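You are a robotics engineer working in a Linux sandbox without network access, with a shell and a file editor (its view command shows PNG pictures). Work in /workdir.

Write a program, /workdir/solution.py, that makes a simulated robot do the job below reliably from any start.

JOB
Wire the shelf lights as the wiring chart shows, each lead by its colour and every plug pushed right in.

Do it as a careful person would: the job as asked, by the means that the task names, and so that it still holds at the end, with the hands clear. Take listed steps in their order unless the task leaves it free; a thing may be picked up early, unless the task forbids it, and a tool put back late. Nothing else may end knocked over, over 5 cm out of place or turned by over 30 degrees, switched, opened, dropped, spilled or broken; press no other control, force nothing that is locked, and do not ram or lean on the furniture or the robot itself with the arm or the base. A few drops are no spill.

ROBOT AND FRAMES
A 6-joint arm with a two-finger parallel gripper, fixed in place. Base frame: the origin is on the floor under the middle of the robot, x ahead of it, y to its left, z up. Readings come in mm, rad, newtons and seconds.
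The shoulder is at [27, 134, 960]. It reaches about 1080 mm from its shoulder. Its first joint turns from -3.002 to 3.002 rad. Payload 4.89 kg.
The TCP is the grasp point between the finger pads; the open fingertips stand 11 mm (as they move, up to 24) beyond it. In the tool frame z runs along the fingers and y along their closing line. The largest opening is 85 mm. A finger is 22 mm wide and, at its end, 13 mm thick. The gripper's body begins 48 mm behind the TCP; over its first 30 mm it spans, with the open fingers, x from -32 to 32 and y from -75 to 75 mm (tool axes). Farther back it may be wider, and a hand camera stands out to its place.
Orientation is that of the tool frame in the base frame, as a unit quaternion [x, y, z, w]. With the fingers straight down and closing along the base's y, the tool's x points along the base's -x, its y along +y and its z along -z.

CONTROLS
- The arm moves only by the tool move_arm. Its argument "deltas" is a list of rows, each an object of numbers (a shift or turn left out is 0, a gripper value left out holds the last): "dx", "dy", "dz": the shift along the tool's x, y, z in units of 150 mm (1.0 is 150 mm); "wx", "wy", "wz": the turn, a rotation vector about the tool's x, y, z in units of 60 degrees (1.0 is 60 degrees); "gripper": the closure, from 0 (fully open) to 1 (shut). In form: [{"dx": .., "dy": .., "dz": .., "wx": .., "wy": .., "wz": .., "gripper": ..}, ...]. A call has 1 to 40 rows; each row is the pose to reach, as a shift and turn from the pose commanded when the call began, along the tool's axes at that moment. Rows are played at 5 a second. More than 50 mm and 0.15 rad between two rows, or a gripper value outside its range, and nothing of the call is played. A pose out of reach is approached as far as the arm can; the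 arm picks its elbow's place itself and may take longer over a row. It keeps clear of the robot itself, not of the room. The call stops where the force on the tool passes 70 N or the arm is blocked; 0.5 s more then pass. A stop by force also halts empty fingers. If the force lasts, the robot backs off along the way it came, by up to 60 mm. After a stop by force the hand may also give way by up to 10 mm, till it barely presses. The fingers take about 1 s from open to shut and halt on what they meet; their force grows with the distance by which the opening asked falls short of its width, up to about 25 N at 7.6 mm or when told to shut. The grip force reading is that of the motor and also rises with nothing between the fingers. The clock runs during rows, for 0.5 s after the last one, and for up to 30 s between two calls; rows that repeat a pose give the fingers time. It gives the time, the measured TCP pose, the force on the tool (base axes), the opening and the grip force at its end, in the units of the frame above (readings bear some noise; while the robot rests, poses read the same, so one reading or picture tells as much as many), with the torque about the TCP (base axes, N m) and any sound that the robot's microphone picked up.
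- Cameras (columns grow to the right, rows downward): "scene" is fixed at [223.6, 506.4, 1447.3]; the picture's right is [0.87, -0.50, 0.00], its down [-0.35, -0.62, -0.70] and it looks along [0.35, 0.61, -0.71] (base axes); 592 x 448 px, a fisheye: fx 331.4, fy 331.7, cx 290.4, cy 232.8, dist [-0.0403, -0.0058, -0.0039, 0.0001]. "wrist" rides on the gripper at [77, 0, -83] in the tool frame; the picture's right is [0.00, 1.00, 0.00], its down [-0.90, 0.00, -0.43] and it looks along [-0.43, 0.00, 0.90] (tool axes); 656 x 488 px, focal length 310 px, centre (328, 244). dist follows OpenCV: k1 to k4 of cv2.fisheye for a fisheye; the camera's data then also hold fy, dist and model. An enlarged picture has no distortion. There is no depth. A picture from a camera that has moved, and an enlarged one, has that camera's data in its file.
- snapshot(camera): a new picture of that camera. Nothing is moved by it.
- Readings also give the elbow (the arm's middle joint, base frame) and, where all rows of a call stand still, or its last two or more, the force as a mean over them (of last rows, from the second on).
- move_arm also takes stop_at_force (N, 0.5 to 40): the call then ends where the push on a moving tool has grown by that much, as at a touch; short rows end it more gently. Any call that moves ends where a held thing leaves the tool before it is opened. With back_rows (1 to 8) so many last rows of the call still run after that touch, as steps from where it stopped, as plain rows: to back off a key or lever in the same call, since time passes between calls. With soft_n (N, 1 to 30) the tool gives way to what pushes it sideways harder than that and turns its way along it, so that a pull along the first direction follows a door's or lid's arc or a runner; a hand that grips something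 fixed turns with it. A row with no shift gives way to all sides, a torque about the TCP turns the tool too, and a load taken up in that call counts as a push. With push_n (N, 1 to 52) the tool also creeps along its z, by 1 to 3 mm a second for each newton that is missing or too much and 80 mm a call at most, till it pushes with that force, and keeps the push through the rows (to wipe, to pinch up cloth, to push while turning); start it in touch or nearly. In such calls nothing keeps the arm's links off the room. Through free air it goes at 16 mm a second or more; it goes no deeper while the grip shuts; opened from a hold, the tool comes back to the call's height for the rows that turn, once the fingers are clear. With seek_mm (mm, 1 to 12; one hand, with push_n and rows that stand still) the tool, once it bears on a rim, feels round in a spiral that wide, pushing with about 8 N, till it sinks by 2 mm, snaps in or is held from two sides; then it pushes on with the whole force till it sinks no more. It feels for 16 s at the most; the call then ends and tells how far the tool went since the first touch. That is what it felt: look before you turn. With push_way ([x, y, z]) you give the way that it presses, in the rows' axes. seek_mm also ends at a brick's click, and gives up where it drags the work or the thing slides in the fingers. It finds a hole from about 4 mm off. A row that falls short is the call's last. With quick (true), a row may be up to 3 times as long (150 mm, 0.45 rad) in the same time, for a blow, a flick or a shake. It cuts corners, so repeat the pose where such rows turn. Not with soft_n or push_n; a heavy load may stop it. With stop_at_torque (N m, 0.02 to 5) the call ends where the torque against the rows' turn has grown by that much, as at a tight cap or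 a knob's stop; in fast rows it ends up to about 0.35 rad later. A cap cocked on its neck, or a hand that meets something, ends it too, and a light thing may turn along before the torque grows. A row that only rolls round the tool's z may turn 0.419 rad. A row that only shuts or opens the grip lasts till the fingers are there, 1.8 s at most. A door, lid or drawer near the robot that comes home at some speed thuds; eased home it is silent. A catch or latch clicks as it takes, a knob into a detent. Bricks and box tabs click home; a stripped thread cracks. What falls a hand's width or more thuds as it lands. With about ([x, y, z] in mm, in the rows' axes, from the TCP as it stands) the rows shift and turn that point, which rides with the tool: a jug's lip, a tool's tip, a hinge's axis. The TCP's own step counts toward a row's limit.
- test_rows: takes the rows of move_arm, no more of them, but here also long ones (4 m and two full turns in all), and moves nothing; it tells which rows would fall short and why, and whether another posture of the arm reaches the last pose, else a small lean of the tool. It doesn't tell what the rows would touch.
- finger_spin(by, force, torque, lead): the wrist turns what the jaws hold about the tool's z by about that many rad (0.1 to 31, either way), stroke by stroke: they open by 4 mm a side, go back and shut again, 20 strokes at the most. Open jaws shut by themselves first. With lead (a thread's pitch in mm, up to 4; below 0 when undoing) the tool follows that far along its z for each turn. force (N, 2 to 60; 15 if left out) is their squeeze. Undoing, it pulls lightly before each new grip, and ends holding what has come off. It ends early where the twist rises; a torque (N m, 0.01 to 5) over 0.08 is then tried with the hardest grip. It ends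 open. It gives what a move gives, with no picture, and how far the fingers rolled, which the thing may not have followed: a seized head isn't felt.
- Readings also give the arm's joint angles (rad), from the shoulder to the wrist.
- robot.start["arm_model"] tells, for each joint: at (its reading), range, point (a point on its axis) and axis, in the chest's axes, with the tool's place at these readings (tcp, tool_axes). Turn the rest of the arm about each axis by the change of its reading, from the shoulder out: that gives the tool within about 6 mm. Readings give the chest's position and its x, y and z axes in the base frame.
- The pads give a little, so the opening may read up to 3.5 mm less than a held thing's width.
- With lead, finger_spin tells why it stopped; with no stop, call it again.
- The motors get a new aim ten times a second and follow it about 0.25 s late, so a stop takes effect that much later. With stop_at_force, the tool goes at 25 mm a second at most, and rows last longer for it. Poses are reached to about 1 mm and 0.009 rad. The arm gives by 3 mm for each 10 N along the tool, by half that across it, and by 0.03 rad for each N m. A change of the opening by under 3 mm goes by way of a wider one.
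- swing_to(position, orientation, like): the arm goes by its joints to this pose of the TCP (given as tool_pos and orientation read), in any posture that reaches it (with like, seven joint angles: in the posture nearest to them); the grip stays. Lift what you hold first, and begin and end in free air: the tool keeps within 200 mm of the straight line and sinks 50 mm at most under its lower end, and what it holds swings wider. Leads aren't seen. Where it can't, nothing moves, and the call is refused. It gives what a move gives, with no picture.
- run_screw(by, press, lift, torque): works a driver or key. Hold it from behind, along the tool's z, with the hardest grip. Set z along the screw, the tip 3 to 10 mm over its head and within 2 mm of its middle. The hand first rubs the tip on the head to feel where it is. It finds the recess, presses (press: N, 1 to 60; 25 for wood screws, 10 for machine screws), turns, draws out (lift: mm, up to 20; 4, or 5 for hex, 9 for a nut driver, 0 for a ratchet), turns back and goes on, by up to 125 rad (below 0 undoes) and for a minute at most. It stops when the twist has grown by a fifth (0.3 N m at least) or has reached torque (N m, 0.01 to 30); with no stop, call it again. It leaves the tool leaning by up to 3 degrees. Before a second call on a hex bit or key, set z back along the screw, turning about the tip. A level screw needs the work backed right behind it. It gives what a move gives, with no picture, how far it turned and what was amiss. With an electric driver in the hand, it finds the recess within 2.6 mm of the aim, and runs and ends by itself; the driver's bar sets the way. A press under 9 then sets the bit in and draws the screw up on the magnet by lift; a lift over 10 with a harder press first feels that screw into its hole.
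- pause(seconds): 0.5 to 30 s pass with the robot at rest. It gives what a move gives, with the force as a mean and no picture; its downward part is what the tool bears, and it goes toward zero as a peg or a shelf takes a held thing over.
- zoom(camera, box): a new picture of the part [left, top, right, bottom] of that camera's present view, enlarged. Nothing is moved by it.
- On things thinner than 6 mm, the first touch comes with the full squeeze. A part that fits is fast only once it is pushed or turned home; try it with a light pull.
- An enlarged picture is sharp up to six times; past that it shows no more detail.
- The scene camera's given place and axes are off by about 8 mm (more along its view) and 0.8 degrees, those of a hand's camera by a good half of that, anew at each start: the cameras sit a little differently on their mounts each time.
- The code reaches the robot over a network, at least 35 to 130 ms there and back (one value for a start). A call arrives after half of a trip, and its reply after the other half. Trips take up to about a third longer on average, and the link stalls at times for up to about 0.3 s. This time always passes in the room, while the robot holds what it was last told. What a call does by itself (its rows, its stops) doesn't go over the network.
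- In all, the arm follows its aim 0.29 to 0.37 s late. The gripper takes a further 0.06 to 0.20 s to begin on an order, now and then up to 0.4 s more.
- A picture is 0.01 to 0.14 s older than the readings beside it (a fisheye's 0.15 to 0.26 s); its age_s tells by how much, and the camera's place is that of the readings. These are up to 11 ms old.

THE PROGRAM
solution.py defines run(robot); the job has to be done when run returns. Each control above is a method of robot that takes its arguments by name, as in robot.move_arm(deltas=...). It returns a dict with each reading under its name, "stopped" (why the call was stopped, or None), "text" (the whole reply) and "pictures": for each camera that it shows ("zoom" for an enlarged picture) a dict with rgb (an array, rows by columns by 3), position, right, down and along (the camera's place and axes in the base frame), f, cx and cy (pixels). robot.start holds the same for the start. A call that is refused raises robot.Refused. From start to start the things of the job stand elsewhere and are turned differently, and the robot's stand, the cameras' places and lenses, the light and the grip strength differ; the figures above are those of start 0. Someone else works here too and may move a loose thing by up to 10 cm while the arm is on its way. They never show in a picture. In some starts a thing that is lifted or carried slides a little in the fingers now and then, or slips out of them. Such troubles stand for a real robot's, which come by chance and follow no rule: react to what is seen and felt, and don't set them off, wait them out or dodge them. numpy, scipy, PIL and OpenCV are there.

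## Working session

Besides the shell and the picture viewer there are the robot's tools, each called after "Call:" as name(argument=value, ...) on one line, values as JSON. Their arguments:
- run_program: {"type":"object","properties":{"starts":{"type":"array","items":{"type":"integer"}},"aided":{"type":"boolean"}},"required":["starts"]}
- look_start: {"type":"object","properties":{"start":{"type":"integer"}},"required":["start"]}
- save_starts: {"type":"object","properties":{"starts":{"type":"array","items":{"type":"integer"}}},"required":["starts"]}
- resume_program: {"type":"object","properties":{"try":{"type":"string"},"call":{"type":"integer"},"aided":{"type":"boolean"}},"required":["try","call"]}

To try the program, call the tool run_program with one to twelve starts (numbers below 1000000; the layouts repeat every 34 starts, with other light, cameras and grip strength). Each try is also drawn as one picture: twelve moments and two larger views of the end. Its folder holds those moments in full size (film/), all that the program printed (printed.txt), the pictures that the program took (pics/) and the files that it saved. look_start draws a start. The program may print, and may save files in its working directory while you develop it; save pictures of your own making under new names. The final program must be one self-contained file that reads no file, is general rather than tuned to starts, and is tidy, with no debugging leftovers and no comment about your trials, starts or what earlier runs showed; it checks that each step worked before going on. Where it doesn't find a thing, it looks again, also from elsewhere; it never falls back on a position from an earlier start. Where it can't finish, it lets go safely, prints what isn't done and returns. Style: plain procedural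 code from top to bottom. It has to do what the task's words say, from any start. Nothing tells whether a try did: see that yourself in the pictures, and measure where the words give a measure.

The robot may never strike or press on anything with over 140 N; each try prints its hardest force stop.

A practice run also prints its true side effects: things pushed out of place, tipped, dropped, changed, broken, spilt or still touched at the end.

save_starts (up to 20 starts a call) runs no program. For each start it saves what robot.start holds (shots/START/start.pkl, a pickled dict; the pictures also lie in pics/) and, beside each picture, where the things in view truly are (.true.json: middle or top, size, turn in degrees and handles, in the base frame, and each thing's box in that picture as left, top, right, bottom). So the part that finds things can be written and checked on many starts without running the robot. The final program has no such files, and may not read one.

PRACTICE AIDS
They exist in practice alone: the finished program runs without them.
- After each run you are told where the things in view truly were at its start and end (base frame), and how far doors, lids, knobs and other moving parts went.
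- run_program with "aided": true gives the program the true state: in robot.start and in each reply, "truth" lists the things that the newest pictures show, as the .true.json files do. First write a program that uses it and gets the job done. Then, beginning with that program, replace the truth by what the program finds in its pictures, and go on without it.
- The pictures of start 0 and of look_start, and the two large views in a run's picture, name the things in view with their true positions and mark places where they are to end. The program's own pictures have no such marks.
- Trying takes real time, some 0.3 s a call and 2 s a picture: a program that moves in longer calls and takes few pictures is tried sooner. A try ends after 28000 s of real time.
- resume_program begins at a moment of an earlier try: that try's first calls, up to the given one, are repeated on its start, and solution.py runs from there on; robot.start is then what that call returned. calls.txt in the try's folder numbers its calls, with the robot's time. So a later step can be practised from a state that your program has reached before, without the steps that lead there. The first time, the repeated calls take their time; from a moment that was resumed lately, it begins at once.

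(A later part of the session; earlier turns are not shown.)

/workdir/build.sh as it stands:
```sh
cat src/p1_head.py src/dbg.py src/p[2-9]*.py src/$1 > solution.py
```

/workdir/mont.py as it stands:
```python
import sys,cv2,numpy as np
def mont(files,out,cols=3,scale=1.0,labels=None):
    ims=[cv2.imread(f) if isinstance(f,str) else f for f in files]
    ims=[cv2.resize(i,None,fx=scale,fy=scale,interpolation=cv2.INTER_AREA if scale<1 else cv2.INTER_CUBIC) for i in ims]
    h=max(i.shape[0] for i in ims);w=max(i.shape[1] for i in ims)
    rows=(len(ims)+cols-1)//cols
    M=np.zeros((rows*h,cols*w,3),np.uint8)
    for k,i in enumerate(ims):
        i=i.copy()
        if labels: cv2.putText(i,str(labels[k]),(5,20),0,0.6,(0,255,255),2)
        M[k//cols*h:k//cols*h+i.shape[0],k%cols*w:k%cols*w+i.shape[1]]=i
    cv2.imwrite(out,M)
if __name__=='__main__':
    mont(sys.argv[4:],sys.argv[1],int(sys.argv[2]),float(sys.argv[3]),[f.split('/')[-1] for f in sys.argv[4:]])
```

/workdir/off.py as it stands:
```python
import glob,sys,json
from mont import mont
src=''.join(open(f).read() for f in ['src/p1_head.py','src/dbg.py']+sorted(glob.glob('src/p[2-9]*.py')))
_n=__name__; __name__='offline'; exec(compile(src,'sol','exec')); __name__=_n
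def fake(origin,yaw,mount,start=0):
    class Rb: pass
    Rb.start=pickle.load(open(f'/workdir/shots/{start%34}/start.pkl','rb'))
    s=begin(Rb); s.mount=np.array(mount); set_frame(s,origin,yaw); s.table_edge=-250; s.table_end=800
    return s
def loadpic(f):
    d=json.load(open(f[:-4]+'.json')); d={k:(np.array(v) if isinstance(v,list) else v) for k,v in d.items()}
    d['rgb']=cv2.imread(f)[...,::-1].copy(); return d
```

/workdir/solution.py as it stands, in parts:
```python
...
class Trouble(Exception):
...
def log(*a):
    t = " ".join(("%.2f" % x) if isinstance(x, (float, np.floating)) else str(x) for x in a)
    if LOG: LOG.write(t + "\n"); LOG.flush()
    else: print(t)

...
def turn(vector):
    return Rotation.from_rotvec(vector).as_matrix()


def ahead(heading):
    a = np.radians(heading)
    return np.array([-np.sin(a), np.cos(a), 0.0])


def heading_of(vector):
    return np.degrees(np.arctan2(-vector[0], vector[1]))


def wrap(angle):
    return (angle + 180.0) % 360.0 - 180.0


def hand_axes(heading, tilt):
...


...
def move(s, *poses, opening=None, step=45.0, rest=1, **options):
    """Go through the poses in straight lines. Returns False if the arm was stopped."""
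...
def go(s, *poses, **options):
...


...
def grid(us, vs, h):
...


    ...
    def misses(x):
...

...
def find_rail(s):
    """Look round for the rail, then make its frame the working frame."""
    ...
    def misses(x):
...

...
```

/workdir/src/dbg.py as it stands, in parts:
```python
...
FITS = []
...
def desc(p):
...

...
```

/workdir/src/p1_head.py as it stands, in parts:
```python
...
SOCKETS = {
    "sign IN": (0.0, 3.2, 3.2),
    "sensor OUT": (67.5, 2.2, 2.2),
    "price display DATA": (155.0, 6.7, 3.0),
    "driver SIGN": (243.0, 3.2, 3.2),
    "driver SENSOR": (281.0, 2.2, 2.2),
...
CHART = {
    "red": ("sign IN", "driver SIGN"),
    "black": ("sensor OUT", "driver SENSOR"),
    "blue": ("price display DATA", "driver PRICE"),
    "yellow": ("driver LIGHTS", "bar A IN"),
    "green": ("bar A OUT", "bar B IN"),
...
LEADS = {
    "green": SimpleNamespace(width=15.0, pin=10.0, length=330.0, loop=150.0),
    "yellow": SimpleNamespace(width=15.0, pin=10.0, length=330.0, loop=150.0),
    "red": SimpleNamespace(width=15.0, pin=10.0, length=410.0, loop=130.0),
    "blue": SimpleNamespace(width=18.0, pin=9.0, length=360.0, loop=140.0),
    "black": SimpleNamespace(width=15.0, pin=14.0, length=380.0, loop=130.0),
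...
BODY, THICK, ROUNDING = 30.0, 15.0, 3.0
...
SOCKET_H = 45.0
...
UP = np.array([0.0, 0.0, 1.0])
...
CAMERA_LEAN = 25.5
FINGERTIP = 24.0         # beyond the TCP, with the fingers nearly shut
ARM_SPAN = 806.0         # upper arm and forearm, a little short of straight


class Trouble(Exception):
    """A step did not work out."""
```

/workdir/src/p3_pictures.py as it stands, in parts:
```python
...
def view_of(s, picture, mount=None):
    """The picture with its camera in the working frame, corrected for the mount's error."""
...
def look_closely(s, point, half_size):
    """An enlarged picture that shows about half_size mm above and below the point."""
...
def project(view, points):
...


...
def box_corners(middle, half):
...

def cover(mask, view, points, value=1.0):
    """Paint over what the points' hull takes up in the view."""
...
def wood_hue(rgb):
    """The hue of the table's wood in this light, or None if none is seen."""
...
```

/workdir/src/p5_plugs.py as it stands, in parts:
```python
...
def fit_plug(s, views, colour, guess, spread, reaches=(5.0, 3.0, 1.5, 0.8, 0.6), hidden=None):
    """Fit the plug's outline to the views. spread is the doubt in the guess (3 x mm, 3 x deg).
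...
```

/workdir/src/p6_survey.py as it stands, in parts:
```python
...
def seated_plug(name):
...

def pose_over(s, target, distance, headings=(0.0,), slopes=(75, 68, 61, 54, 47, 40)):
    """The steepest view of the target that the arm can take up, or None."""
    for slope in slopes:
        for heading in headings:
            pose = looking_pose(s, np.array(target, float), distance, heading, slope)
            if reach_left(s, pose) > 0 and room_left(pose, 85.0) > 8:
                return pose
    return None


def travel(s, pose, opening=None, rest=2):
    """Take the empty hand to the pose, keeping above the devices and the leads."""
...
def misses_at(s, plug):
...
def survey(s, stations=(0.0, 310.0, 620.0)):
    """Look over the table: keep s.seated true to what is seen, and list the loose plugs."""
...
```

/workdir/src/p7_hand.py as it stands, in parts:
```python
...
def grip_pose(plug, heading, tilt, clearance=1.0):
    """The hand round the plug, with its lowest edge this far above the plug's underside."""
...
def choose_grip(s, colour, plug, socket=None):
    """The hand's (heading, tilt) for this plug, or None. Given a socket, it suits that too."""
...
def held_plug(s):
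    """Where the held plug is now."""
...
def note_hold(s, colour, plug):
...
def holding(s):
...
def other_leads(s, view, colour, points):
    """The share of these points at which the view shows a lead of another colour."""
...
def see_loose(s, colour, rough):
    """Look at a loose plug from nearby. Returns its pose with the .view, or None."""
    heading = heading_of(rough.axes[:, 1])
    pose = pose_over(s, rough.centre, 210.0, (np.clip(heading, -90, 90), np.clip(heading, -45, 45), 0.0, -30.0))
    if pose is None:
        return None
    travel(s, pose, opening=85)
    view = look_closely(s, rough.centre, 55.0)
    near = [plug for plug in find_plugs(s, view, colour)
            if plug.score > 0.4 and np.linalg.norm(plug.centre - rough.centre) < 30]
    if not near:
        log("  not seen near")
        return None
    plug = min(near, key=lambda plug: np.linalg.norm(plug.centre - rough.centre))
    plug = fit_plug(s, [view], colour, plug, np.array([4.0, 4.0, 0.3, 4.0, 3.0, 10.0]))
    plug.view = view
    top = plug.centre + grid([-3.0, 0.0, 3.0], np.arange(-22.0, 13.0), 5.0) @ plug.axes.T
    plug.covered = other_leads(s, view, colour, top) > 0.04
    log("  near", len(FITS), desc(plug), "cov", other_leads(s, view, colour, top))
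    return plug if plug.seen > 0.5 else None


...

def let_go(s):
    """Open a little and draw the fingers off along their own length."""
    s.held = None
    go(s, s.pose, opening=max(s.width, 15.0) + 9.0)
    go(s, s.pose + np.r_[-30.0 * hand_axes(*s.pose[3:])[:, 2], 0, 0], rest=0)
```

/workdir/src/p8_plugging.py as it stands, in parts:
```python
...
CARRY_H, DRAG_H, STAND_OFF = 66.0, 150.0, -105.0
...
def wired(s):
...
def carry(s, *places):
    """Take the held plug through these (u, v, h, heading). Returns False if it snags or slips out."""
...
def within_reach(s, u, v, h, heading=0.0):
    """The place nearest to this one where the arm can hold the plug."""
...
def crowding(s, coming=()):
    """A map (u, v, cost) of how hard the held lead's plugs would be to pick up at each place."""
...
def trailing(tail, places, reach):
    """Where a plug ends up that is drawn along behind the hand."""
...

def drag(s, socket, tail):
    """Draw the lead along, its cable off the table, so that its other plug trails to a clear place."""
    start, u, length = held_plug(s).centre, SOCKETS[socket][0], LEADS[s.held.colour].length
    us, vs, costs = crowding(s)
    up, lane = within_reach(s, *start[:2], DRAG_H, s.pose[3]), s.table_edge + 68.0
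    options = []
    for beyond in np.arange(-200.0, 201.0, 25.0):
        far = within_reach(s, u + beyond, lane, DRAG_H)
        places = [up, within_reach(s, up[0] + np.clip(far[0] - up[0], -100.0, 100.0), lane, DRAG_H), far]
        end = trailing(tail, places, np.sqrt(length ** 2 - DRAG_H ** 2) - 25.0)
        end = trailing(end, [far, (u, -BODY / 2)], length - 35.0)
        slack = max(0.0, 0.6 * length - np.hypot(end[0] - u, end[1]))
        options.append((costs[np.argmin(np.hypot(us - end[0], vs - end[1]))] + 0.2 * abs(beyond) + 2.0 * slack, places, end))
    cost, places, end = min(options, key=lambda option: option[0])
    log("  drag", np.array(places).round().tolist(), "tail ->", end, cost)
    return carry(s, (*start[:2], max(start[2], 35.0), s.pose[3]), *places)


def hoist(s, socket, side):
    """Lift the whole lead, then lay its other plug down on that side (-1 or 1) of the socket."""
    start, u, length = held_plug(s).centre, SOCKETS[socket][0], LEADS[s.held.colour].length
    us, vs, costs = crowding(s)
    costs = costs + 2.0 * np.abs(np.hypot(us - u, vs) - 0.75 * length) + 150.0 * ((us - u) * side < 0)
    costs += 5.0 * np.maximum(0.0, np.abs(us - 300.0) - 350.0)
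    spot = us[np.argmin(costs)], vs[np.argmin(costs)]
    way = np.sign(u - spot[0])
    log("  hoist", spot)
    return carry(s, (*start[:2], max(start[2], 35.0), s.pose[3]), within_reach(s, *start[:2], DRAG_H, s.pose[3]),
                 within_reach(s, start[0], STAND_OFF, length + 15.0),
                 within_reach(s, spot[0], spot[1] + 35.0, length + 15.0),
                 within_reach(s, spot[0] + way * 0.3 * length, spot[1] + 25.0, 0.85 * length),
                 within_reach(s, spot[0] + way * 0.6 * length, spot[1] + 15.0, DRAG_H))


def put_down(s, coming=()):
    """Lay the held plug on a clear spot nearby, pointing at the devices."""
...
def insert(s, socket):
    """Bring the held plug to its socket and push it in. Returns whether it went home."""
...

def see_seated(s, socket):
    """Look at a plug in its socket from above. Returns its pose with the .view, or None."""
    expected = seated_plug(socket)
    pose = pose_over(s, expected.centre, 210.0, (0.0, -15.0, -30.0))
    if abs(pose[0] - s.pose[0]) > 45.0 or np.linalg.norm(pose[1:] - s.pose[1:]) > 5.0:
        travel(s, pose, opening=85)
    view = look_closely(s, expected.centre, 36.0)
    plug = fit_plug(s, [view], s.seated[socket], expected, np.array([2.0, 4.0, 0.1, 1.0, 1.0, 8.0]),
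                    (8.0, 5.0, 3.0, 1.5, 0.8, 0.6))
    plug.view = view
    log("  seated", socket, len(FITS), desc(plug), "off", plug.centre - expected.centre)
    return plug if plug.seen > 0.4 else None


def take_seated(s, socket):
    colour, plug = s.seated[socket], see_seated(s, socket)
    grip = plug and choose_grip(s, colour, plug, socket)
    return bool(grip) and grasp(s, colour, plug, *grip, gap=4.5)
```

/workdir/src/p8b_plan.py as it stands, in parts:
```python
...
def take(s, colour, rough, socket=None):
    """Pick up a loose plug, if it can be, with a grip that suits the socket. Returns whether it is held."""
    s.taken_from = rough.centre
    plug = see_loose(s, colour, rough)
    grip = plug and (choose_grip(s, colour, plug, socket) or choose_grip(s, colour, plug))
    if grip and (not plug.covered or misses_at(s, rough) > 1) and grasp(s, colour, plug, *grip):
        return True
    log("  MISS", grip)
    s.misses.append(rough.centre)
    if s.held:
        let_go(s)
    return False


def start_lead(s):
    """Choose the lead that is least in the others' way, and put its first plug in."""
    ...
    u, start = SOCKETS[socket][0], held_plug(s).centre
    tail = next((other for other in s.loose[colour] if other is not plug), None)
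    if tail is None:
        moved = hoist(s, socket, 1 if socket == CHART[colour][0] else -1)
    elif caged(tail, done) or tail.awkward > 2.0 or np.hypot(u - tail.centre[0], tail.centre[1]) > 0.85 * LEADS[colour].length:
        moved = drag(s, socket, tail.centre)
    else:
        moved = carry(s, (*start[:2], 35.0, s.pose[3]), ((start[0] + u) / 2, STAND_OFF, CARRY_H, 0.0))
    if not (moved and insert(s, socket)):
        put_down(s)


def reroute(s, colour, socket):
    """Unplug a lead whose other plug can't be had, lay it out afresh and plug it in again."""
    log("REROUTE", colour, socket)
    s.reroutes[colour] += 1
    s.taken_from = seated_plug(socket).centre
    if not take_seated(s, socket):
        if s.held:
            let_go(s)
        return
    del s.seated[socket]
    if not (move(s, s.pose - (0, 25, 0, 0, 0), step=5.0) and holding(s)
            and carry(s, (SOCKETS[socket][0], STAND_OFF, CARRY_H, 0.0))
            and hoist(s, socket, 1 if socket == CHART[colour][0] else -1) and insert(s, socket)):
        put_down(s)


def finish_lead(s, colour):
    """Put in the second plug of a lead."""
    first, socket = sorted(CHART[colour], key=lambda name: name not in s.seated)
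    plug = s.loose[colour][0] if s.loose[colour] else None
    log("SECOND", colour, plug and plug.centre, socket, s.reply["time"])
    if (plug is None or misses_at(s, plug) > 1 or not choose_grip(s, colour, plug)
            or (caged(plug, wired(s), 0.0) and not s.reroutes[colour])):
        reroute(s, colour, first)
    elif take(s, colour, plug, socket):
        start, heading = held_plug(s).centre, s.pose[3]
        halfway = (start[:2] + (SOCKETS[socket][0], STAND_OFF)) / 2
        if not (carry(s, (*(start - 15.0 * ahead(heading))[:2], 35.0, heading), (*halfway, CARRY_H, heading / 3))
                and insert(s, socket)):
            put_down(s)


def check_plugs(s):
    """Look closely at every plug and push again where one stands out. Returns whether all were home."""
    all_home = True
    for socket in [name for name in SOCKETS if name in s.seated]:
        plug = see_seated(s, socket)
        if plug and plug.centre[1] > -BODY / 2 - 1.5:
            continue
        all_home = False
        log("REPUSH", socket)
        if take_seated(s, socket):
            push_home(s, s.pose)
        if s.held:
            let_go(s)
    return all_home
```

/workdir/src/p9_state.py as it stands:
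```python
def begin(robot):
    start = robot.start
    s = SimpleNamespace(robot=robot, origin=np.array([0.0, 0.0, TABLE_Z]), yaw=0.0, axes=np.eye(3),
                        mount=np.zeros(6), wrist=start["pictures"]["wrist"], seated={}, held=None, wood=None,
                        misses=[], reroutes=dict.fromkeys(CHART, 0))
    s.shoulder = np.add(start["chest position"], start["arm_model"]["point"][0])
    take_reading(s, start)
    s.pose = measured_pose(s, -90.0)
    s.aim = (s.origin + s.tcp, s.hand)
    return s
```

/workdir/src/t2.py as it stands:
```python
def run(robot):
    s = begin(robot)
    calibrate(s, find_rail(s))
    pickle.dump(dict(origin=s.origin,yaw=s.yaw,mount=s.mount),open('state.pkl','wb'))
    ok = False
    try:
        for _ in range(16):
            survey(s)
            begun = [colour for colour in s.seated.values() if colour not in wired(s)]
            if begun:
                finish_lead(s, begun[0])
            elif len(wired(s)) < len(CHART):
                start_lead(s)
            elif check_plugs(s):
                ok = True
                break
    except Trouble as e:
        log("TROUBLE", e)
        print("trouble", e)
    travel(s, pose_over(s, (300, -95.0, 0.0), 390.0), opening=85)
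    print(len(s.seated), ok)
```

```bash
cd /workdir && python - <<'EOF'
def sub(path, old, new):
    t = open(path).read()
    assert t.count(old) == 1, (path, old, t.count(old))
    open(path, 'w').write(t.replace(old, new))
sub('src/p8_plugging.py', '''    view = look_closely(s, expected.centre, 36.0)
    plug = fit_plug(s, [view], s.seated[socket], expected, np.array([2.0, 4.0, 0.1, 1.0, 1.0, 8.0]),
                    (8.0, 5.0, 3.0, 1.5, 0.8, 0.6))
    plug.view = view
''', '''    plug = fit_seated(s, look_closely(s, expected.centre, 36.0), socket)
''')
sub('src/p8_plugging.py', '''def see_seated(s, socket):
    """Look at a plug in its socket from above. Returns its pose with the .view, or None."""
''', '''def fit_seated(s, view, socket):
    """Fit the rear of a plug in its socket; its front shows poorly against the device."""
    expected = seated_plug(socket)
    hidden = np.zeros(view.rgb.shape[:2], np.float32)
    cover(hidden, view, box_corners((SOCKETS[socket][0], 8.0, SOCKET_H), (30.0, 20.0, 8.0)))
    return fit_plug(s, [view], s.seated[socket], expected, np.array([1.5, 4.0, 0.03, 0.2, 0.2, 6.0]),
                    (8.0, 5.0, 3.0, 1.5, 0.8, 0.6), hidden)


def see_seated(s, socket):
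    """Look at a plug in its socket from above. Returns its pose, or None."""
''')
EOF
cat > m4.py <<'EOF'
from off import *
import glob
def load(run):
    st=pickle.load(open(f'runs/{run}/state.pkl','rb'))
    s=fake(st['origin'],st['yaw'],st['mount'],int(run.split('start')[1]))
    fs=sorted(glob.glob(f'runs/{run}/pics/*_zoom.png'))
    s.wood=wood_hue(np.vstack([loadpic(f)['rgb'] for f in fs[:3]])); s.table_end=834
    return s,fs
if __name__=='__main__':
  ims=[]
  for run in sys.argv[1:]:
    s,fs=load(run)
    s.seated={n:c for c,ns in CHART.items() for n in ns}
    seen=set()
    for f in fs[-45:]:
        v=view_of(s,loadpic(f))
        for n in s.seated:
            e=seated_plug(n); q=project(v,e.centre); d=np.linalg.norm(e.centre-v.place)
            if np.linalg.norm(q-np.array([328,244]))<25 and 190<d<240 and n not in seen:
                seen.add(n)
                p=fit_seated(s,v,n); print(run,n,desc(p),'off',p.centre-e.centre)
                if s.seated[n]=='black': ims.append(FITS[-1][0])
  mont(ims,'v/a.jpg',4,0.5)
EOF
python m4.py 013_start0 013_start6 013_start11 013_start27 | cut -c1-170
```

```text
013_start0 sign IN c=[  0.25 -14.47  45.  ] hd=0.1 pitch=0.0 roll=0.0 seen=1.00 err=0.07 sc=-1.00 off [ 0.25  0.53 -0.  ]
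013_start0 sensor OUT c=[ 67.59 -13.65  45.  ] hd=-0.1 pitch=0.0 roll=-0.0 seen=1.00 err=0.16 sc=-1.00 off [ 0.09  1.35 -0.  ]
013_start0 price display DATA c=[154.97 -14.74  45.  ] hd=0.0 pitch=0.0 roll=0.0 seen=0.98 err=0.04 sc=-1.00 off [-0.03  0.26 -0.  ]
013_start0 driver SIGN c=[243.09 -14.69  45.  ] hd=-0.0 pitch=0.0 roll=0.0 seen=1.00 err=0.09 sc=-1.00 off [ 0.09  0.31 -0.  ]
013_start0 driver SENSOR c=[281.18 -14.44  45.  ] hd=0.2 pitch=0.0 roll=0.1 seen=0.77 err=0.08 sc=-1.00 off [ 0.18  0.56 -0.  ]
013_start0 driver PRICE c=[319.41 -14.61  45.  ] hd=-0.0 pitch=0.0 roll=0.0 seen=0.98 err=0.05 sc=-1.00 off [ 0.41  0.39 -0.  ]
013_start0 driver LIGHTS c=[357.17 -14.58  45.  ] hd=0.2 pitch=-0.0 roll=0.0 seen=1.00 err=0.04 sc=-1.00 off [ 0.17  0.42 -0.  ]
013_start0 bar A IN c=[422.11 -14.93  45.  ] hd=-0.0 pitch=-0.0 roll=-0.0 seen=1.00 err=0.03 sc=-1.00 off [ 0.11  0.07 -0.  ]
013_start0 bar A OUT c=[518.2  -14.66  45.  ] hd=-0.1 pitch=-0.0 roll=0.0 seen=1.00 err=0.04 sc=-1.00 off [ 0.2   0.34 -0.  ]
013_start0 bar B IN c=[582.12 -14.57  45.  ] hd=-0.0 pitch=-0.0 roll=0.0 seen=1.00 err=0.03 sc=-1.00 off [ 0.12  0.43 -0.  ]
013_start6 sign IN c=[ -0.09 -14.44  45.  ] hd=0.0 pitch=-0.0 roll=-0.0 seen=1.00 err=0.05 sc=-1.00 off [-0.09  0.56 -0.  ]
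013_start6 sensor OUT c=[ 67.48 -13.14  45.  ] hd=-0.1 pitch=0.0 roll=0.0 seen=1.00 err=0.18 sc=-1.00 off [-0.02  1.86 -0.  ]
013_start6 price display DATA c=[155.03 -14.64  45.  ] hd=-0.1 pitch=0.0 roll=-0.0 seen=1.00 err=0.04 sc=-1.00 off [ 0.03  0.36 -0.  ]
013_start6 driver SIGN c=[242.77 -14.72  45.  ] hd=-0.2 pitch=0.0 roll=0.0 seen=1.00 err=0.07 sc=-1.00 off [-0.23  0.28 -0.  ]
013_start6 driver SENSOR c=[283.12 -13.15  45.  ] hd=-5.7 pitch=0.0 roll=0.0 seen=0.53 err=0.28 sc=-1.00 off [ 2.12  1.85 -0.  ]
013_start6 driver PRICE c=[318.8  -14.34  45.  ] hd=0.1 pitch=0.0 roll=0.0 seen=0.98 err=0.05 sc=-1.00 off [-0.2   0.66 -0.  ]
013_start6 driver LIGHTS c=[356.73 -14.4   45.  ] hd=-0.8 pitch=-0.0 roll=0.1 seen=1.00 err=0.08 sc=-1.00 off [-0.27  0.6  -0.  ]
013_start6 bar A IN c=[421.73 -14.55  45.  ] hd=-0.6 pitch=-0.0 roll=0.0 seen=1.00 err=0.03 sc=-1.00 off [-0.27  0.45 -0.  ]
013_start6 bar A OUT c=[518.05 -14.76  45.  ] hd=-0.4 pitch=-0.0 roll=0.0 seen=0.98 err=0.05 sc=-1.00 off [ 0.05  0.24 -0.  ]
013_start6 bar B IN c=[582.3  -14.36  45.  ] hd=-0.2 pitch=0.0 roll=0.0 seen=1.00 err=0.05 sc=-1.00 off [ 0.3   0.64 -0.  ]
013_start11 sign IN c=[  0.02 -14.85  45.  ] hd=0.0 pitch=-0.0 roll=-0.0 seen=1.00 err=0.08 sc=-1.00 off [ 0.02  0.15 -0.  ]
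013_start11 sensor OUT c=[ 67.56 -13.46  45.  ] hd=-0.1 pitch=0.0 roll=0.0 seen=1.00 err=0.16 sc=-1.00 off [ 0.06  1.54 -0.  ]
013_start11 price display DATA c=[155.52 -14.72  45.  ] hd=0.3 pitch=0.0 roll=-0.0 seen=1.00 err=0.04 sc=-1.00 off [ 0.52  0.28 -0.  ]
013_start11 driver SIGN c=[242.86 -14.91  45.  ] hd=0.1 pitch=-0.0 roll=0.0 seen=1.00 err=0.07 sc=-1.00 off [-0.14  0.09 -0.  ]
013_start11 driver SENSOR c=[280.75 -14.33  45.  ] hd=-0.1 pitch=0.0 roll=0.0 seen=0.81 err=0.10 sc=-1.00 off [-0.25  0.67 -0.  ]
013_start11 driver PRICE c=[319.22 -14.57  45.  ] hd=0.2 pitch=0.0 roll=0.0 seen=1.00 err=0.06 sc=-1.00 off [ 0.22  0.43 -0.  ]
013_start11 driver LIGHTS c=[356.92 -14.51  45.  ] hd=0.2 pitch=-0.0 roll=0.0 seen=1.00 err=0.05 sc=-1.00 off [-0.08  0.49 -0.  ]
013_start11 bar A IN c=[422.16 -14.84  45.  ] hd=0.1 pitch=0.0 roll=-0.0 seen=1.00 err=0.02 sc=-1.00 off [ 0.16  0.16 -0.  ]
013_start11 bar A OUT c=[518.08 -14.65  45.  ] hd=0.3 pitch=-0.0 roll=0.0 seen=1.00 err=0.05 sc=-1.00 off [ 0.08  0.35 -0.  ]
013_start11 bar B IN c=[582.1 -14.8  45. ] hd=0.2 pitch=-0.0 roll=-0.0 seen=1.00 err=0.04 sc=-1.00 off [ 0.1  0.2 -0. ]
013_start27 driver PRICE c=[318.8  -14.41  45.  ] hd=0.1 pitch=0.0 roll=0.0 seen=1.00 err=0.03 sc=-1.00 off [-0.2   0.59 -0.  ]
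013_start27 sign IN c=[ -0.18 -14.38  45.  ] hd=0.1 pitch=-0.0 roll=-0.0 seen=1.00 err=0.08 sc=-1.00 off [-0.18  0.62 -0.  ]
013_start27 sensor OUT c=[ 67.51 -12.95  45.  ] hd=0.2 pitch=0.0 roll=-0.0 seen=1.00 err=0.15 sc=-1.00 off [ 0.01  2.05 -0.  ]
013_start27 price display DATA c=[155.14 -14.28  45.  ] hd=-0.0 pitch=0.0 roll=-0.0 seen=0.98 err=0.05 sc=-1.00 off [ 0.14  0.72 -0.  ]
013_start27 driver SIGN c=[243.02 -14.74  45.  ] hd=0.1 pitch=0.0 roll=-0.0 seen=1.00 err=0.09 sc=-1.00 off [ 0.02  0.26 -0.  ]
013_start27 driver SENSOR c=[280.9  -13.86  45.  ] hd=-0.3 pitch=0.0 roll=0.1 seen=0.69 err=0.15 sc=-1.00 off [-0.1   1.14 -0.  ]
013_start27 driver LIGHTS c=[356.82 -14.38  45.  ] hd=0.2 pitch=-0.0 roll=0.0 seen=1.00 err=0.04 sc=-1.00 off [-0.18  0.62 -0.  ]
013_start27 bar A IN c=[422.12 -14.58  45.  ] hd=0.1 pitch=-0.0 roll=0.0 seen=1.00 err=0.02 sc=-1.00 off [ 0.12  0.42 -0.  ]
013_start27 bar A OUT c=[517.61 -14.19  45.  ] hd=-0.1 pitch=-0.0 roll=-0.0 seen=1.00 err=0.04 sc=-1.00 off [-0.39  0.81 -0.  ]
013_start27 bar B IN c=[582.02 -14.35  45.  ] hd=0.4 pitch=-0.0 roll=-0.0 seen=1.00 err=0.03 sc=-1.00 off [ 0.02  0.65 -0.  ]
```

View /workdir/v/a.jpg

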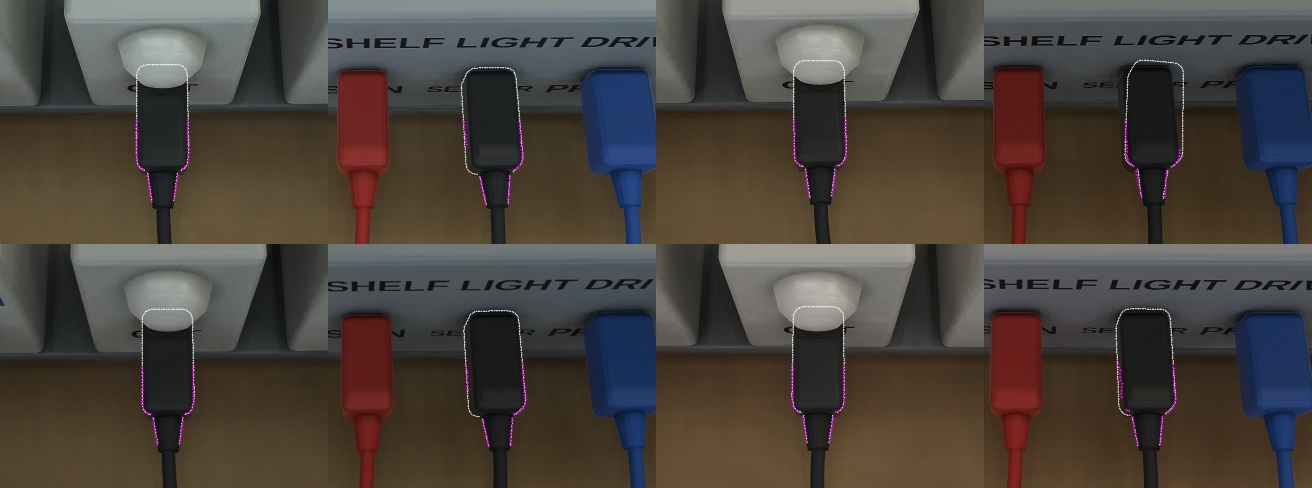

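```bash
cd /workdir && grep -n -E "seated|REPUSH|REROUTE|TROUBLE|FIRST|SECOND" runs/013_start27/log.txt | cut -c1-150 | tail -32; tail -12 runs/013_start27/log.txt | cut -c1-200
```

```text
12:FIRST yellow [ 225.61 -122.72    8.3 ] bar A IN
30:SECOND yellow [ 266.38 -212.56    8.3 ] driver LIGHTS 102.20
47:FIRST red [204.78 -54.36   8.3 ] sign IN
64:SECOND red [ 185.65 -200.44    8.3 ] driver SIGN 224.60
80:FIRST black [ 555.85 -147.91    8.3 ] sensor OUT
97:SECOND black None driver SENSOR 340.80
98:REROUTE black sensor OUT
99:  seated sensor OUT 16 c=[ 67.48 -17.25  44.99] hd=-2.7 pitch=78.4 roll=-0.5 seen=0.63 err=0.26 sc=-1.00 off [-0.02 -2.25 -0.01]
112:FIRST green [ 376.06 -188.11    8.3 ] bar B IN
128:SECOND green [ 433.43 -207.12    8.3 ] bar A OUT 466.50
143:FIRST black [ 156.48 -207.61    8.3 ] driver SENSOR
159:SECOND black [ 124.08 -183.69    8.3 ] sensor OUT 564.60
174:FIRST blue [-78.88 -91.8    8.3 ] driver PRICE
188:SECOND blue [ 278.87 -187.4     8.3 ] price display DATA 688.20
194:SECOND blue [ 278.86 -187.32    8.3 ] price display DATA 706.30
200:SECOND blue [ 280.06 -187.32    8.3 ] price display DATA 724.60
201:REROUTE blue driver PRICE
202:  seated driver PRICE 37 c=[318.82 -14.49  44.97] hd=-0.0 pitch=0.1 roll=0.1 seen=1.00 err=0.05 sc=-1.00 off [-0.18  0.51 -0.03]
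216:SECOND blue [ 179.63 -196.24    8.3 ] price display DATA 803.20
228:  seated sign IN 43 c=[ -0.21 -14.71  44.93] hd=0.3 pitch=0.4 roll=-0.3 seen=1.00 err=0.10 sc=-1.00 off [-0.21  0.29 -0.07]
229:  seated sensor OUT 44 c=[ 67.51 -17.04  44.99] hd=-2.5 pitch=79.0 roll=-0.5 seen=0.67 err=0.24 sc=-1.00 off [ 0.01 -2.04 -0.01]
230:REPUSH sensor OUT
231:  seated sensor OUT 45 c=[ 67.5  -17.01  44.99] hd=-2.7 pitch=79.2 roll=-0.5 seen=0.64 err=0.27 sc=-1.00 off [-0.   -2.01 -0.01]
235:  seated price display DATA 47 c=[155.13 -14.49  44.93] hd=-0.0 pitch=0.6 roll=-0.2 seen=0.99 err=0.07 sc=-1.00 off [ 0.13  0.51 -0.07]
236:  seated driver SIGN 48 c=[243.02 -15.05  44.9 ] hd=0.0 pitch=0.4 roll=-0.3 seen=1.00 err=0.12 sc=-1.00 off [ 0.02 -0.05 -0.1 ]
237:  seated driver SENSOR 49 c=[280.75 -13.9   45.  ] hd=0.4 pitch=0.4 roll=1.2 seen=0.76 err=0.04 sc=-1.00 off [-0.25  1.1   0.  ]
238:  seated driver PRICE 50 c=[319.12 -14.56  44.96] hd=-0.0 pitch=0.3 roll=-0.2 seen=0.99 err=0.05 sc=-1.00 off [ 0.12  0.44 -0.04]
239:  seated driver LIGHTS 51 c=[356.83 -14.62  44.97] hd=0.1 pitch=-0.1 roll=0.3 seen=0.90 err=0.06 sc=-1.00 off [-0.17  0.38 -0.03]
240:  seated bar A IN 52 c=[422.12 -14.71  44.98] hd=0.1 pitch=0.0 roll=-0.0 seen=1.00 err=0.04 sc=-1.00 off [ 0.12  0.29 -0.02]
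241:  seated bar A OUT 53 c=[517.63 -14.51  44.95] hd=-0.1 pitch=-0.5 roll=-0.1 seen=0.99 err=0.09 sc=-1.00 off [-0.37  0.49 -0.05]
242:  seated bar B IN 54 c=[582.01 -14.5   44.97] hd=0.4 pitch=-3.8 roll=-0.1 seen=1.00 err=0.07 sc=-1.00 off [ 0.01  0.5  -0.03]
  seated sensor OUT 45 c=[ 67.5  -17.01  44.99] hd=-2.7 pitch=79.2 roll=-0.5 seen=0.64 err=0.27 sc=-1.00 off [-0.   -2.01 -0.01]
  over 46 c=[ 67.5  -16.74  43.34] hd=-4.3 pitch=77.5 roll=-1.3 seen=0.62 err=0.17 sc=-1.00 tilt 25.00
  shut 15.00 [-1.9  1.1  0. ] crowded False
  push 7.0 [66.16 -1.63 -1.43] [ -4.55 -18.8    3.43] None None
  seated price display DATA 47 c=[155.13 -14.49  44.93] hd=-0.0 pitch=0.6 roll=-0.2 seen=0.99 err=0.07 sc=-1.00 off [ 0.13  0.51 -0.07]
  seated driver SIGN 48 c=[243.02 -15.05  44.9 ] hd=0.0 pitch=0.4 roll=-0.3 seen=1.00 err=0.12 sc=-1.00 off [ 0.02 -0.05 -0.1 ]
  seated driver SENSOR 49 c=[280.75 -13.9   45.  ] hd=0.4 pitch=0.4 roll=1.2 seen=0.76 err=0.04 sc=-1.00 off [-0.25  1.1   0.  ]
  seated driver PRICE 50 c=[319.12 -14.56  44.96] hd=-0.0 pitch=0.3 roll=-0.2 seen=0.99 err=0.05 sc=-1.00 off [ 0.12  0.44 -0.04]
  seated driver LIGHTS 51 c=[356.83 -14.62  44.97] hd=0.1 pitch=-0.1 roll=0.3 seen=0.90 err=0.06 sc=-1.00 off [-0.17  0.38 -0.03]
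  seated bar A IN 52 c=[422.12 -14.71  44.98] hd=0.1 pitch=0.0 roll=-0.0 seen=1.00 err=0.04 sc=-1.00 off [ 0.12  0.29 -0.02]
  seated bar A OUT 53 c=[517.63 -14.51  44.95] hd=-0.1 pitch=-0.5 roll=-0.1 seen=0.99 err=0.09 sc=-1.00 off [-0.37  0.49 -0.05]
  seated bar B IN 54 c=[582.01 -14.5   44.97] hd=0.4 pitch=-3.8 roll=-0.1 seen=1.00 err=0.07 sc=-1.00 off [ 0.01  0.5  -0.03]
```

```bash
cd /workdir && cat > ed.py <<'EOF'
def sub(path, old, new):
    path = '/workdir/src/' + path
    t = open(path).read()
    assert t.count(old) == 1, (path, old, t.count(old))
    open(path, 'w').write(t.replace(old, new))
def fn(path, name, new):
    """replace the top-level function `name`"""
    import re
    path = '/workdir/src/' + path
    t = open(path).read()
    m = re.search(r'^def %s\(.*?(?=^\S|\Z)' % name, t[:], re.S | re.M)
    i = t.index('def %s(' % name)
    j = re.search(r'\n\n\n', t[i:])
    j = i + j.start() + 3 if j else len(t)
    open(path, 'w').write(t[:i] + (new.strip('\n') + '\n\n\n' if new.strip() else '') + t[j:])
EOF
python - <<'EOF'
from ed import *
fn('p7_hand.py', 'grasp', '''
def close_on(s, colour, plug, heading, tilt, clearance=1.0):
    """From just above the plug, lower the fingers round it and shut them. Returns whether it is held."""
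    pose = grip_pose(plug, heading, tilt, clearance)
    go(s, pose + (0, 0, 17, 0, 0), rest=0)
    if not move(s, pose, step=6.0, stop_at_force=5.0):
        log("  down stopped", s.tcp - pose[:3], s.force, s.halt)
        if s.tcp[2] > grip_pose(plug, heading, tilt)[2] + 6.0:
            return False
        move(s, s.pose + (0, 0, 1, 0, 0))
    move(s, s.pose, opening=0)
    axes = turn(UP * np.radians(heading)) @ turn([np.arcsin(plug.axes[2, 1]), 0, 0])
    centre = plug.centre - s.hand[:, 1] * (s.hand[:, 1] @ (plug.centre - s.tcp))
    note_hold(s, colour, SimpleNamespace(centre=centre, axes=axes))
    log("  shut", s.width, s.force, "clearance", clearance, s.halt)
    if not holding(s):
        let_go(s)
    return holding(s)


def grasp(s, colour, plug, heading, tilt):
    """Look once more from just above a loose plug, then grip it. Returns whether it is held."""
    width, first_view = LEADS[colour].width, plug.view
    travel(s, grip_pose(plug, heading, tilt) + (0, 0, 32, 0, 0), opening=width + 12.0)
    view = look_closely(s, plug.centre, 30.0)
    plug = fit_plug(s, [first_view, view], colour, plug, np.array([4.0, 4.0, 4.0, 10.0, 10.0, 10.0]))
    log("  over", len(FITS), desc(plug), "tilt", tilt)
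    if plug.seen < 0.6:
        return False
    heading += wrap(heading_of(plug.axes[:, 1]) - heading)
    beside = grid(np.outer([-1, 1], width / 2 + np.arange(2.0, 20.0)).ravel(), np.arange(-16.0, 10.0), -6.0)
    crowded = other_leads(s, first_view, colour, plug.centre + beside @ plug.axes.T) > 0.005
    return close_on(s, colour, plug, heading, tilt, 5.0 if crowded else 1.0)
''')
fn('p7_hand.py', 'let_go', '''
def let_go(s):
    """Open a little and draw the fingers off along their own length."""
    s.held = None
    for _ in range(2):
        if move(s, s.pose, opening=max(s.width, 15.0) + 9.0):
            break
    move(s, s.pose + np.r_[-30.0 * hand_axes(*s.pose[3:])[:, 2], 0, 0], rest=0)
''')
fn('p8_plugging.py', 'see_seated', '''
def see_seated(s, socket):
    """Look at a plug in its socket from above. Returns its pose, or None."""
    expected = seated_plug(socket)
    travel(s, pose_over(s, expected.centre, 210.0, (0.0, -15.0, -30.0), (86, 80, 74, 68, 61, 54, 47, 40)), opening=85)
    plug = fit_seated(s, look_closely(s, expected.centre, 36.0), socket)
    log("  seated", socket, len(FITS), desc(plug), "off", plug.centre - expected.centre)
    return plug if plug.seen > 0.4 else None
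''')
fn('p8_plugging.py', 'take_seated', '''
def unplug(s, socket):
    """Draw a plug out of its socket. Returns whether it is held."""
    colour, plug = s.seated[socket], see_seated(s, socket)
    grip = plug and choose_grip(s, colour, plug, socket)
    if not grip:
        return False
    travel(s, grip_pose(plug, *grip) + (0, 0, 32, 0, 0), opening=LEADS[colour].width + 9.0)
    if not close_on(s, colour, plug, *grip):
        return False
    del s.seated[socket]
    s.taken_from = plug.centre
    move(s, s.pose - (0, 25, 0, 0, 0), step=5.0)
    log("  unplugged", s.width, s.force, s.halt, s.reply.get("heard"))
    return carry(s, (SOCKETS[socket][0], STAND_OFF, CARRY_H, 0.0))
''')
fn('p8_plugging.py', 'drag', '''
def drag(s, socket, tail):
    """Draw the lead along, its cable off the table, so that its other plug trails to a clear place."""
    start, u, length = held_plug(s).centre, SOCKETS[socket][0], LEADS[s.held.colour].length
    us, vs, costs = crowding(s)
    up, lane = within_reach(s, *start[:2], DRAG_H, s.pose[3]), s.table_edge + 125.0
    options = []
    for beyond in np.arange(-200.0, 201.0, 25.0):
        far = within_reach(s, u + beyond, lane, DRAG_H)
        places = [up, within_reach(s, up[0] + np.clip(far[0] - up[0], -100.0, 100.0), lane, DRAG_H), far]
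        # The stiff cable leaves the plug backwards, and so pulls from behind it.
        behind = np.array(places + [(u, -BODY / 2, SOCKET_H, 0.0)]) - (0, 45, 0, 0)
        end = trailing(trailing(tail, behind[:3], length - 160.0), behind[2:], length - 100.0)
        slack = max(0.0, 0.6 * length - np.hypot(end[0] - u, end[1]))
        options.append((costs[np.argmin(np.hypot(us - end[0], vs - end[1]))] + 0.2 * abs(beyond) + 2.0 * slack, places, end))
    cost, places, end = min(options, key=lambda option: option[0])
    log("  drag", np.array(places).round().tolist(), "tail ->", end, cost)
    return carry(s, (*start[:2], max(start[2], 35.0), s.pose[3]), *places)
''')
sub('p8_plugging.py', '''                 within_reach(s, spot[0], spot[1] + 35.0, length + 15.0),
                 within_reach(s, spot[0] + way * 0.3 * length, spot[1] + 25.0, 0.85 * length),
                 within_reach(s, spot[0] + way * 0.6 * length, spot[1] + 15.0, DRAG_H))''',
'''                 within_reach(s, spot[0] - way * 30.0, spot[1] + 65.0, length + 15.0),
                 within_reach(s, spot[0] + way * 0.15 * length, spot[1] + 55.0, 0.85 * length),
                 within_reach(s, spot[0] + way * 0.45 * length, spot[1] + 50.0, DRAG_H))''')
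sub('p8b_plan.py', '''    s.misses.append(rough.centre)
    if s.held:
        let_go(s)
''', '''    s.misses.append(rough.centre)
''')
fn('p8b_plan.py', 'reroute', '''
def reroute(s, colour, socket):
    """Unplug a lead whose other plug can't be had, lay it out afresh and plug it in again."""
    log("REROUTE", colour, socket)
    s.reroutes[colour] += 1
    if unplug(s, socket) and hoist(s, socket, 1 if socket == CHART[colour][0] else -1):
        insert(s, socket)
''')
sub('p8b_plan.py', '''    if not (moved and insert(s, socket)):
        put_down(s)
''', '''    if moved:
        insert(s, socket)
''')
sub('p8b_plan.py', '''        if not (carry(s, (*(start - 15.0 * ahead(heading))[:2], 35.0, heading), (*halfway, CARRY_H, heading / 3))
                and insert(s, socket)):
            put_down(s)
''', '''        if carry(s, (*(start - 15.0 * ahead(heading))[:2], 35.0, heading), (*halfway, CARRY_H, heading / 3)):
            insert(s, socket)
''')
fn('p8b_plan.py', 'check_plugs', '''
def check_plugs(s):
    """Look closely at each plug, and seat one again that stands out or askew. Returns whether none had to be."""
    s.doubtful = []
    for socket in [name for name in SOCKETS if name in s.seated]:
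        plug = see_seated(s, socket)
        if plug and plug.centre[1] > -BODY / 2 - 1.0 and abs(heading_of(plug.axes[:, 1])) < 4.0:
            continue
        if s.reseated.count(socket) < 2:
            log("REPUSH", socket)
            s.reseated.append(socket)
            if unplug(s, socket):
                insert(s, socket)
            return False
        s.doubtful.append(socket)
    return True


def next_step(s):
    """Look at the table and do what is due. Returns True when nothing is."""
    survey(s)
    begun = [colour for colour in s.seated.values() if colour not in wired(s)]
    if begun:
        finish_lead(s, begun[0])
    elif len(wired(s)) < len(CHART):
        start_lead(s)
    else:
        return check_plugs(s)
    return False
''')
sub('p9_state.py', 'misses=[], ', 'misses=[], reseated=[], doubtful=[], ')
sub('p6_survey.py', '''def pose_over(s, target, distance, headings=(0.0,), slopes=(75, 68, 61, 54, 47, 40)):
    """The steepest view of the target that the arm can take up, or None."""''', '''def pose_over(s, target, distance, headings=(0.0,), slopes=(75, 68, 61, 54, 47, 40, 33)):
    """The steepest view of the target that the arm can take up."""''')
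sub('p6_survey.py', '''                return pose
    return None
''', '''                return pose
    raise Trouble("the place can't be looked at")
''')
sub('p7_hand.py', '''    if pose is None:
        return None
    travel(s, pose, opening=85)
''', '''    travel(s, pose, opening=85)
''')
sub('p8b_plan.py', '''    s.taken_from = rough.centre
    plug = see_loose(s, colour, rough)
''', '''    s.taken_from = rough.centre
    s.misses.append(rough.centre)
    plug = see_loose(s, colour, rough)
''')
sub('p8b_plan.py', '''misses_at(s, rough) > 1) and grasp(s, colour, plug, *grip):
        return True
    log("  MISS", grip)
    s.misses.append(rough.centre)
''', '''misses_at(s, rough) > 2) and grasp(s, colour, plug, *grip):
        s.misses.pop()
        return True
    log("  MISS", grip)
''')
open('src/t2.py','w').write('''def run(robot):
    s = begin(robot)
    try:
        find_rail(s)
    except (Trouble, robot.Refused) as trouble:
        print("Nothing is wired:", trouble)
        return
    pickle.dump(dict(origin=s.origin,yaw=s.yaw,mount=s.mount),open('state.pkl','wb'))
    for k in range(ROUNDS):
        try:
            if next_step(s):
                break
        except (Trouble, robot.Refused) as trouble:
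            log("TROUBLE", trouble)
        if s.held:
            put_down(s)
    move(s, np.r_[s.pose[:2], max(s.pose[2], 200.0), s.pose[3:]], opening=85)
    print(len(s.seated), k, s.doubtful, s.reseated, len(s.misses), sum(s.reroutes.values()))
''')
sub('p1_head.py', 'ARM_SPAN = 806.0 ', 'ROUNDS = 28              # of looking and acting, before the job is given up\nARM_SPAN = 806.0 ')
EOF
sed -i 's/^ROUNDS = 28 .*$//' src/p1_head.py && python - <<'EOF'
t=open('/workdir/src/p1_head.py').read()
t=t.replace("nearly shut\n\nARM_SPAN = 806.0         # upper arm and forearm, a little short of straight\n","nearly shut\nARM_SPAN = 806.0         # upper arm and forearm, a little short of straight\nROUNDS = 28              # of looking and acting, before the job is given up\n")
open('/workdir/src/p1_head.py','w').write(t)
EOF
tail -14 src/p1_head.py; sh build.sh t2.py && python -m pyflakes solution.py; python -c "import ast;ast.parse(open('/workdir/solution.py').read())"; cat src/p8b_plan.py | sed -n 20,40p
```

```text
}

UP = np.array([0.0, 0.0, 1.0])
CAMERA_PLACE = np.array([77.0, 0.0, -83.0])
CAMERA_LEAN = 25.5
FINGERTIP = 24.0         # beyond the TCP, with the fingers nearly shut
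ARM_SPAN = 806.0         # upper arm and forearm, a little short of straight
ROUNDS = 28              # of looking and acting, before the job is given up


class Trouble(Exception):
    """A step did not work out."""


                + sum(1.0 + (LEADS[loop].length > 350) for other in others for loop in caged(other, loops)))
        options.append((cost, plug, socket))
    return min(options, key=lambda option: option[0])


def take(s, colour, rough, socket=None):
    """Pick up a loose plug, if it can be, with a grip that suits the socket. Returns whether it is held."""
    s.taken_from = rough.centre
    s.misses.append(rough.centre)
    plug = see_loose(s, colour, rough)
    grip = plug and (choose_grip(s, colour, plug, socket) or choose_grip(s, colour, plug))
    if grip and (not plug.covered or misses_at(s, rough) > 2) and grasp(s, colour, plug, *grip):
        s.misses.pop()
        return True
    log("  MISS", grip)
    return False


def start_lead(s):
    """Choose the lead that is least in the others' way, and put its first plug in."""
    done = wired(s)
python3.13: No module named pyflakes
```

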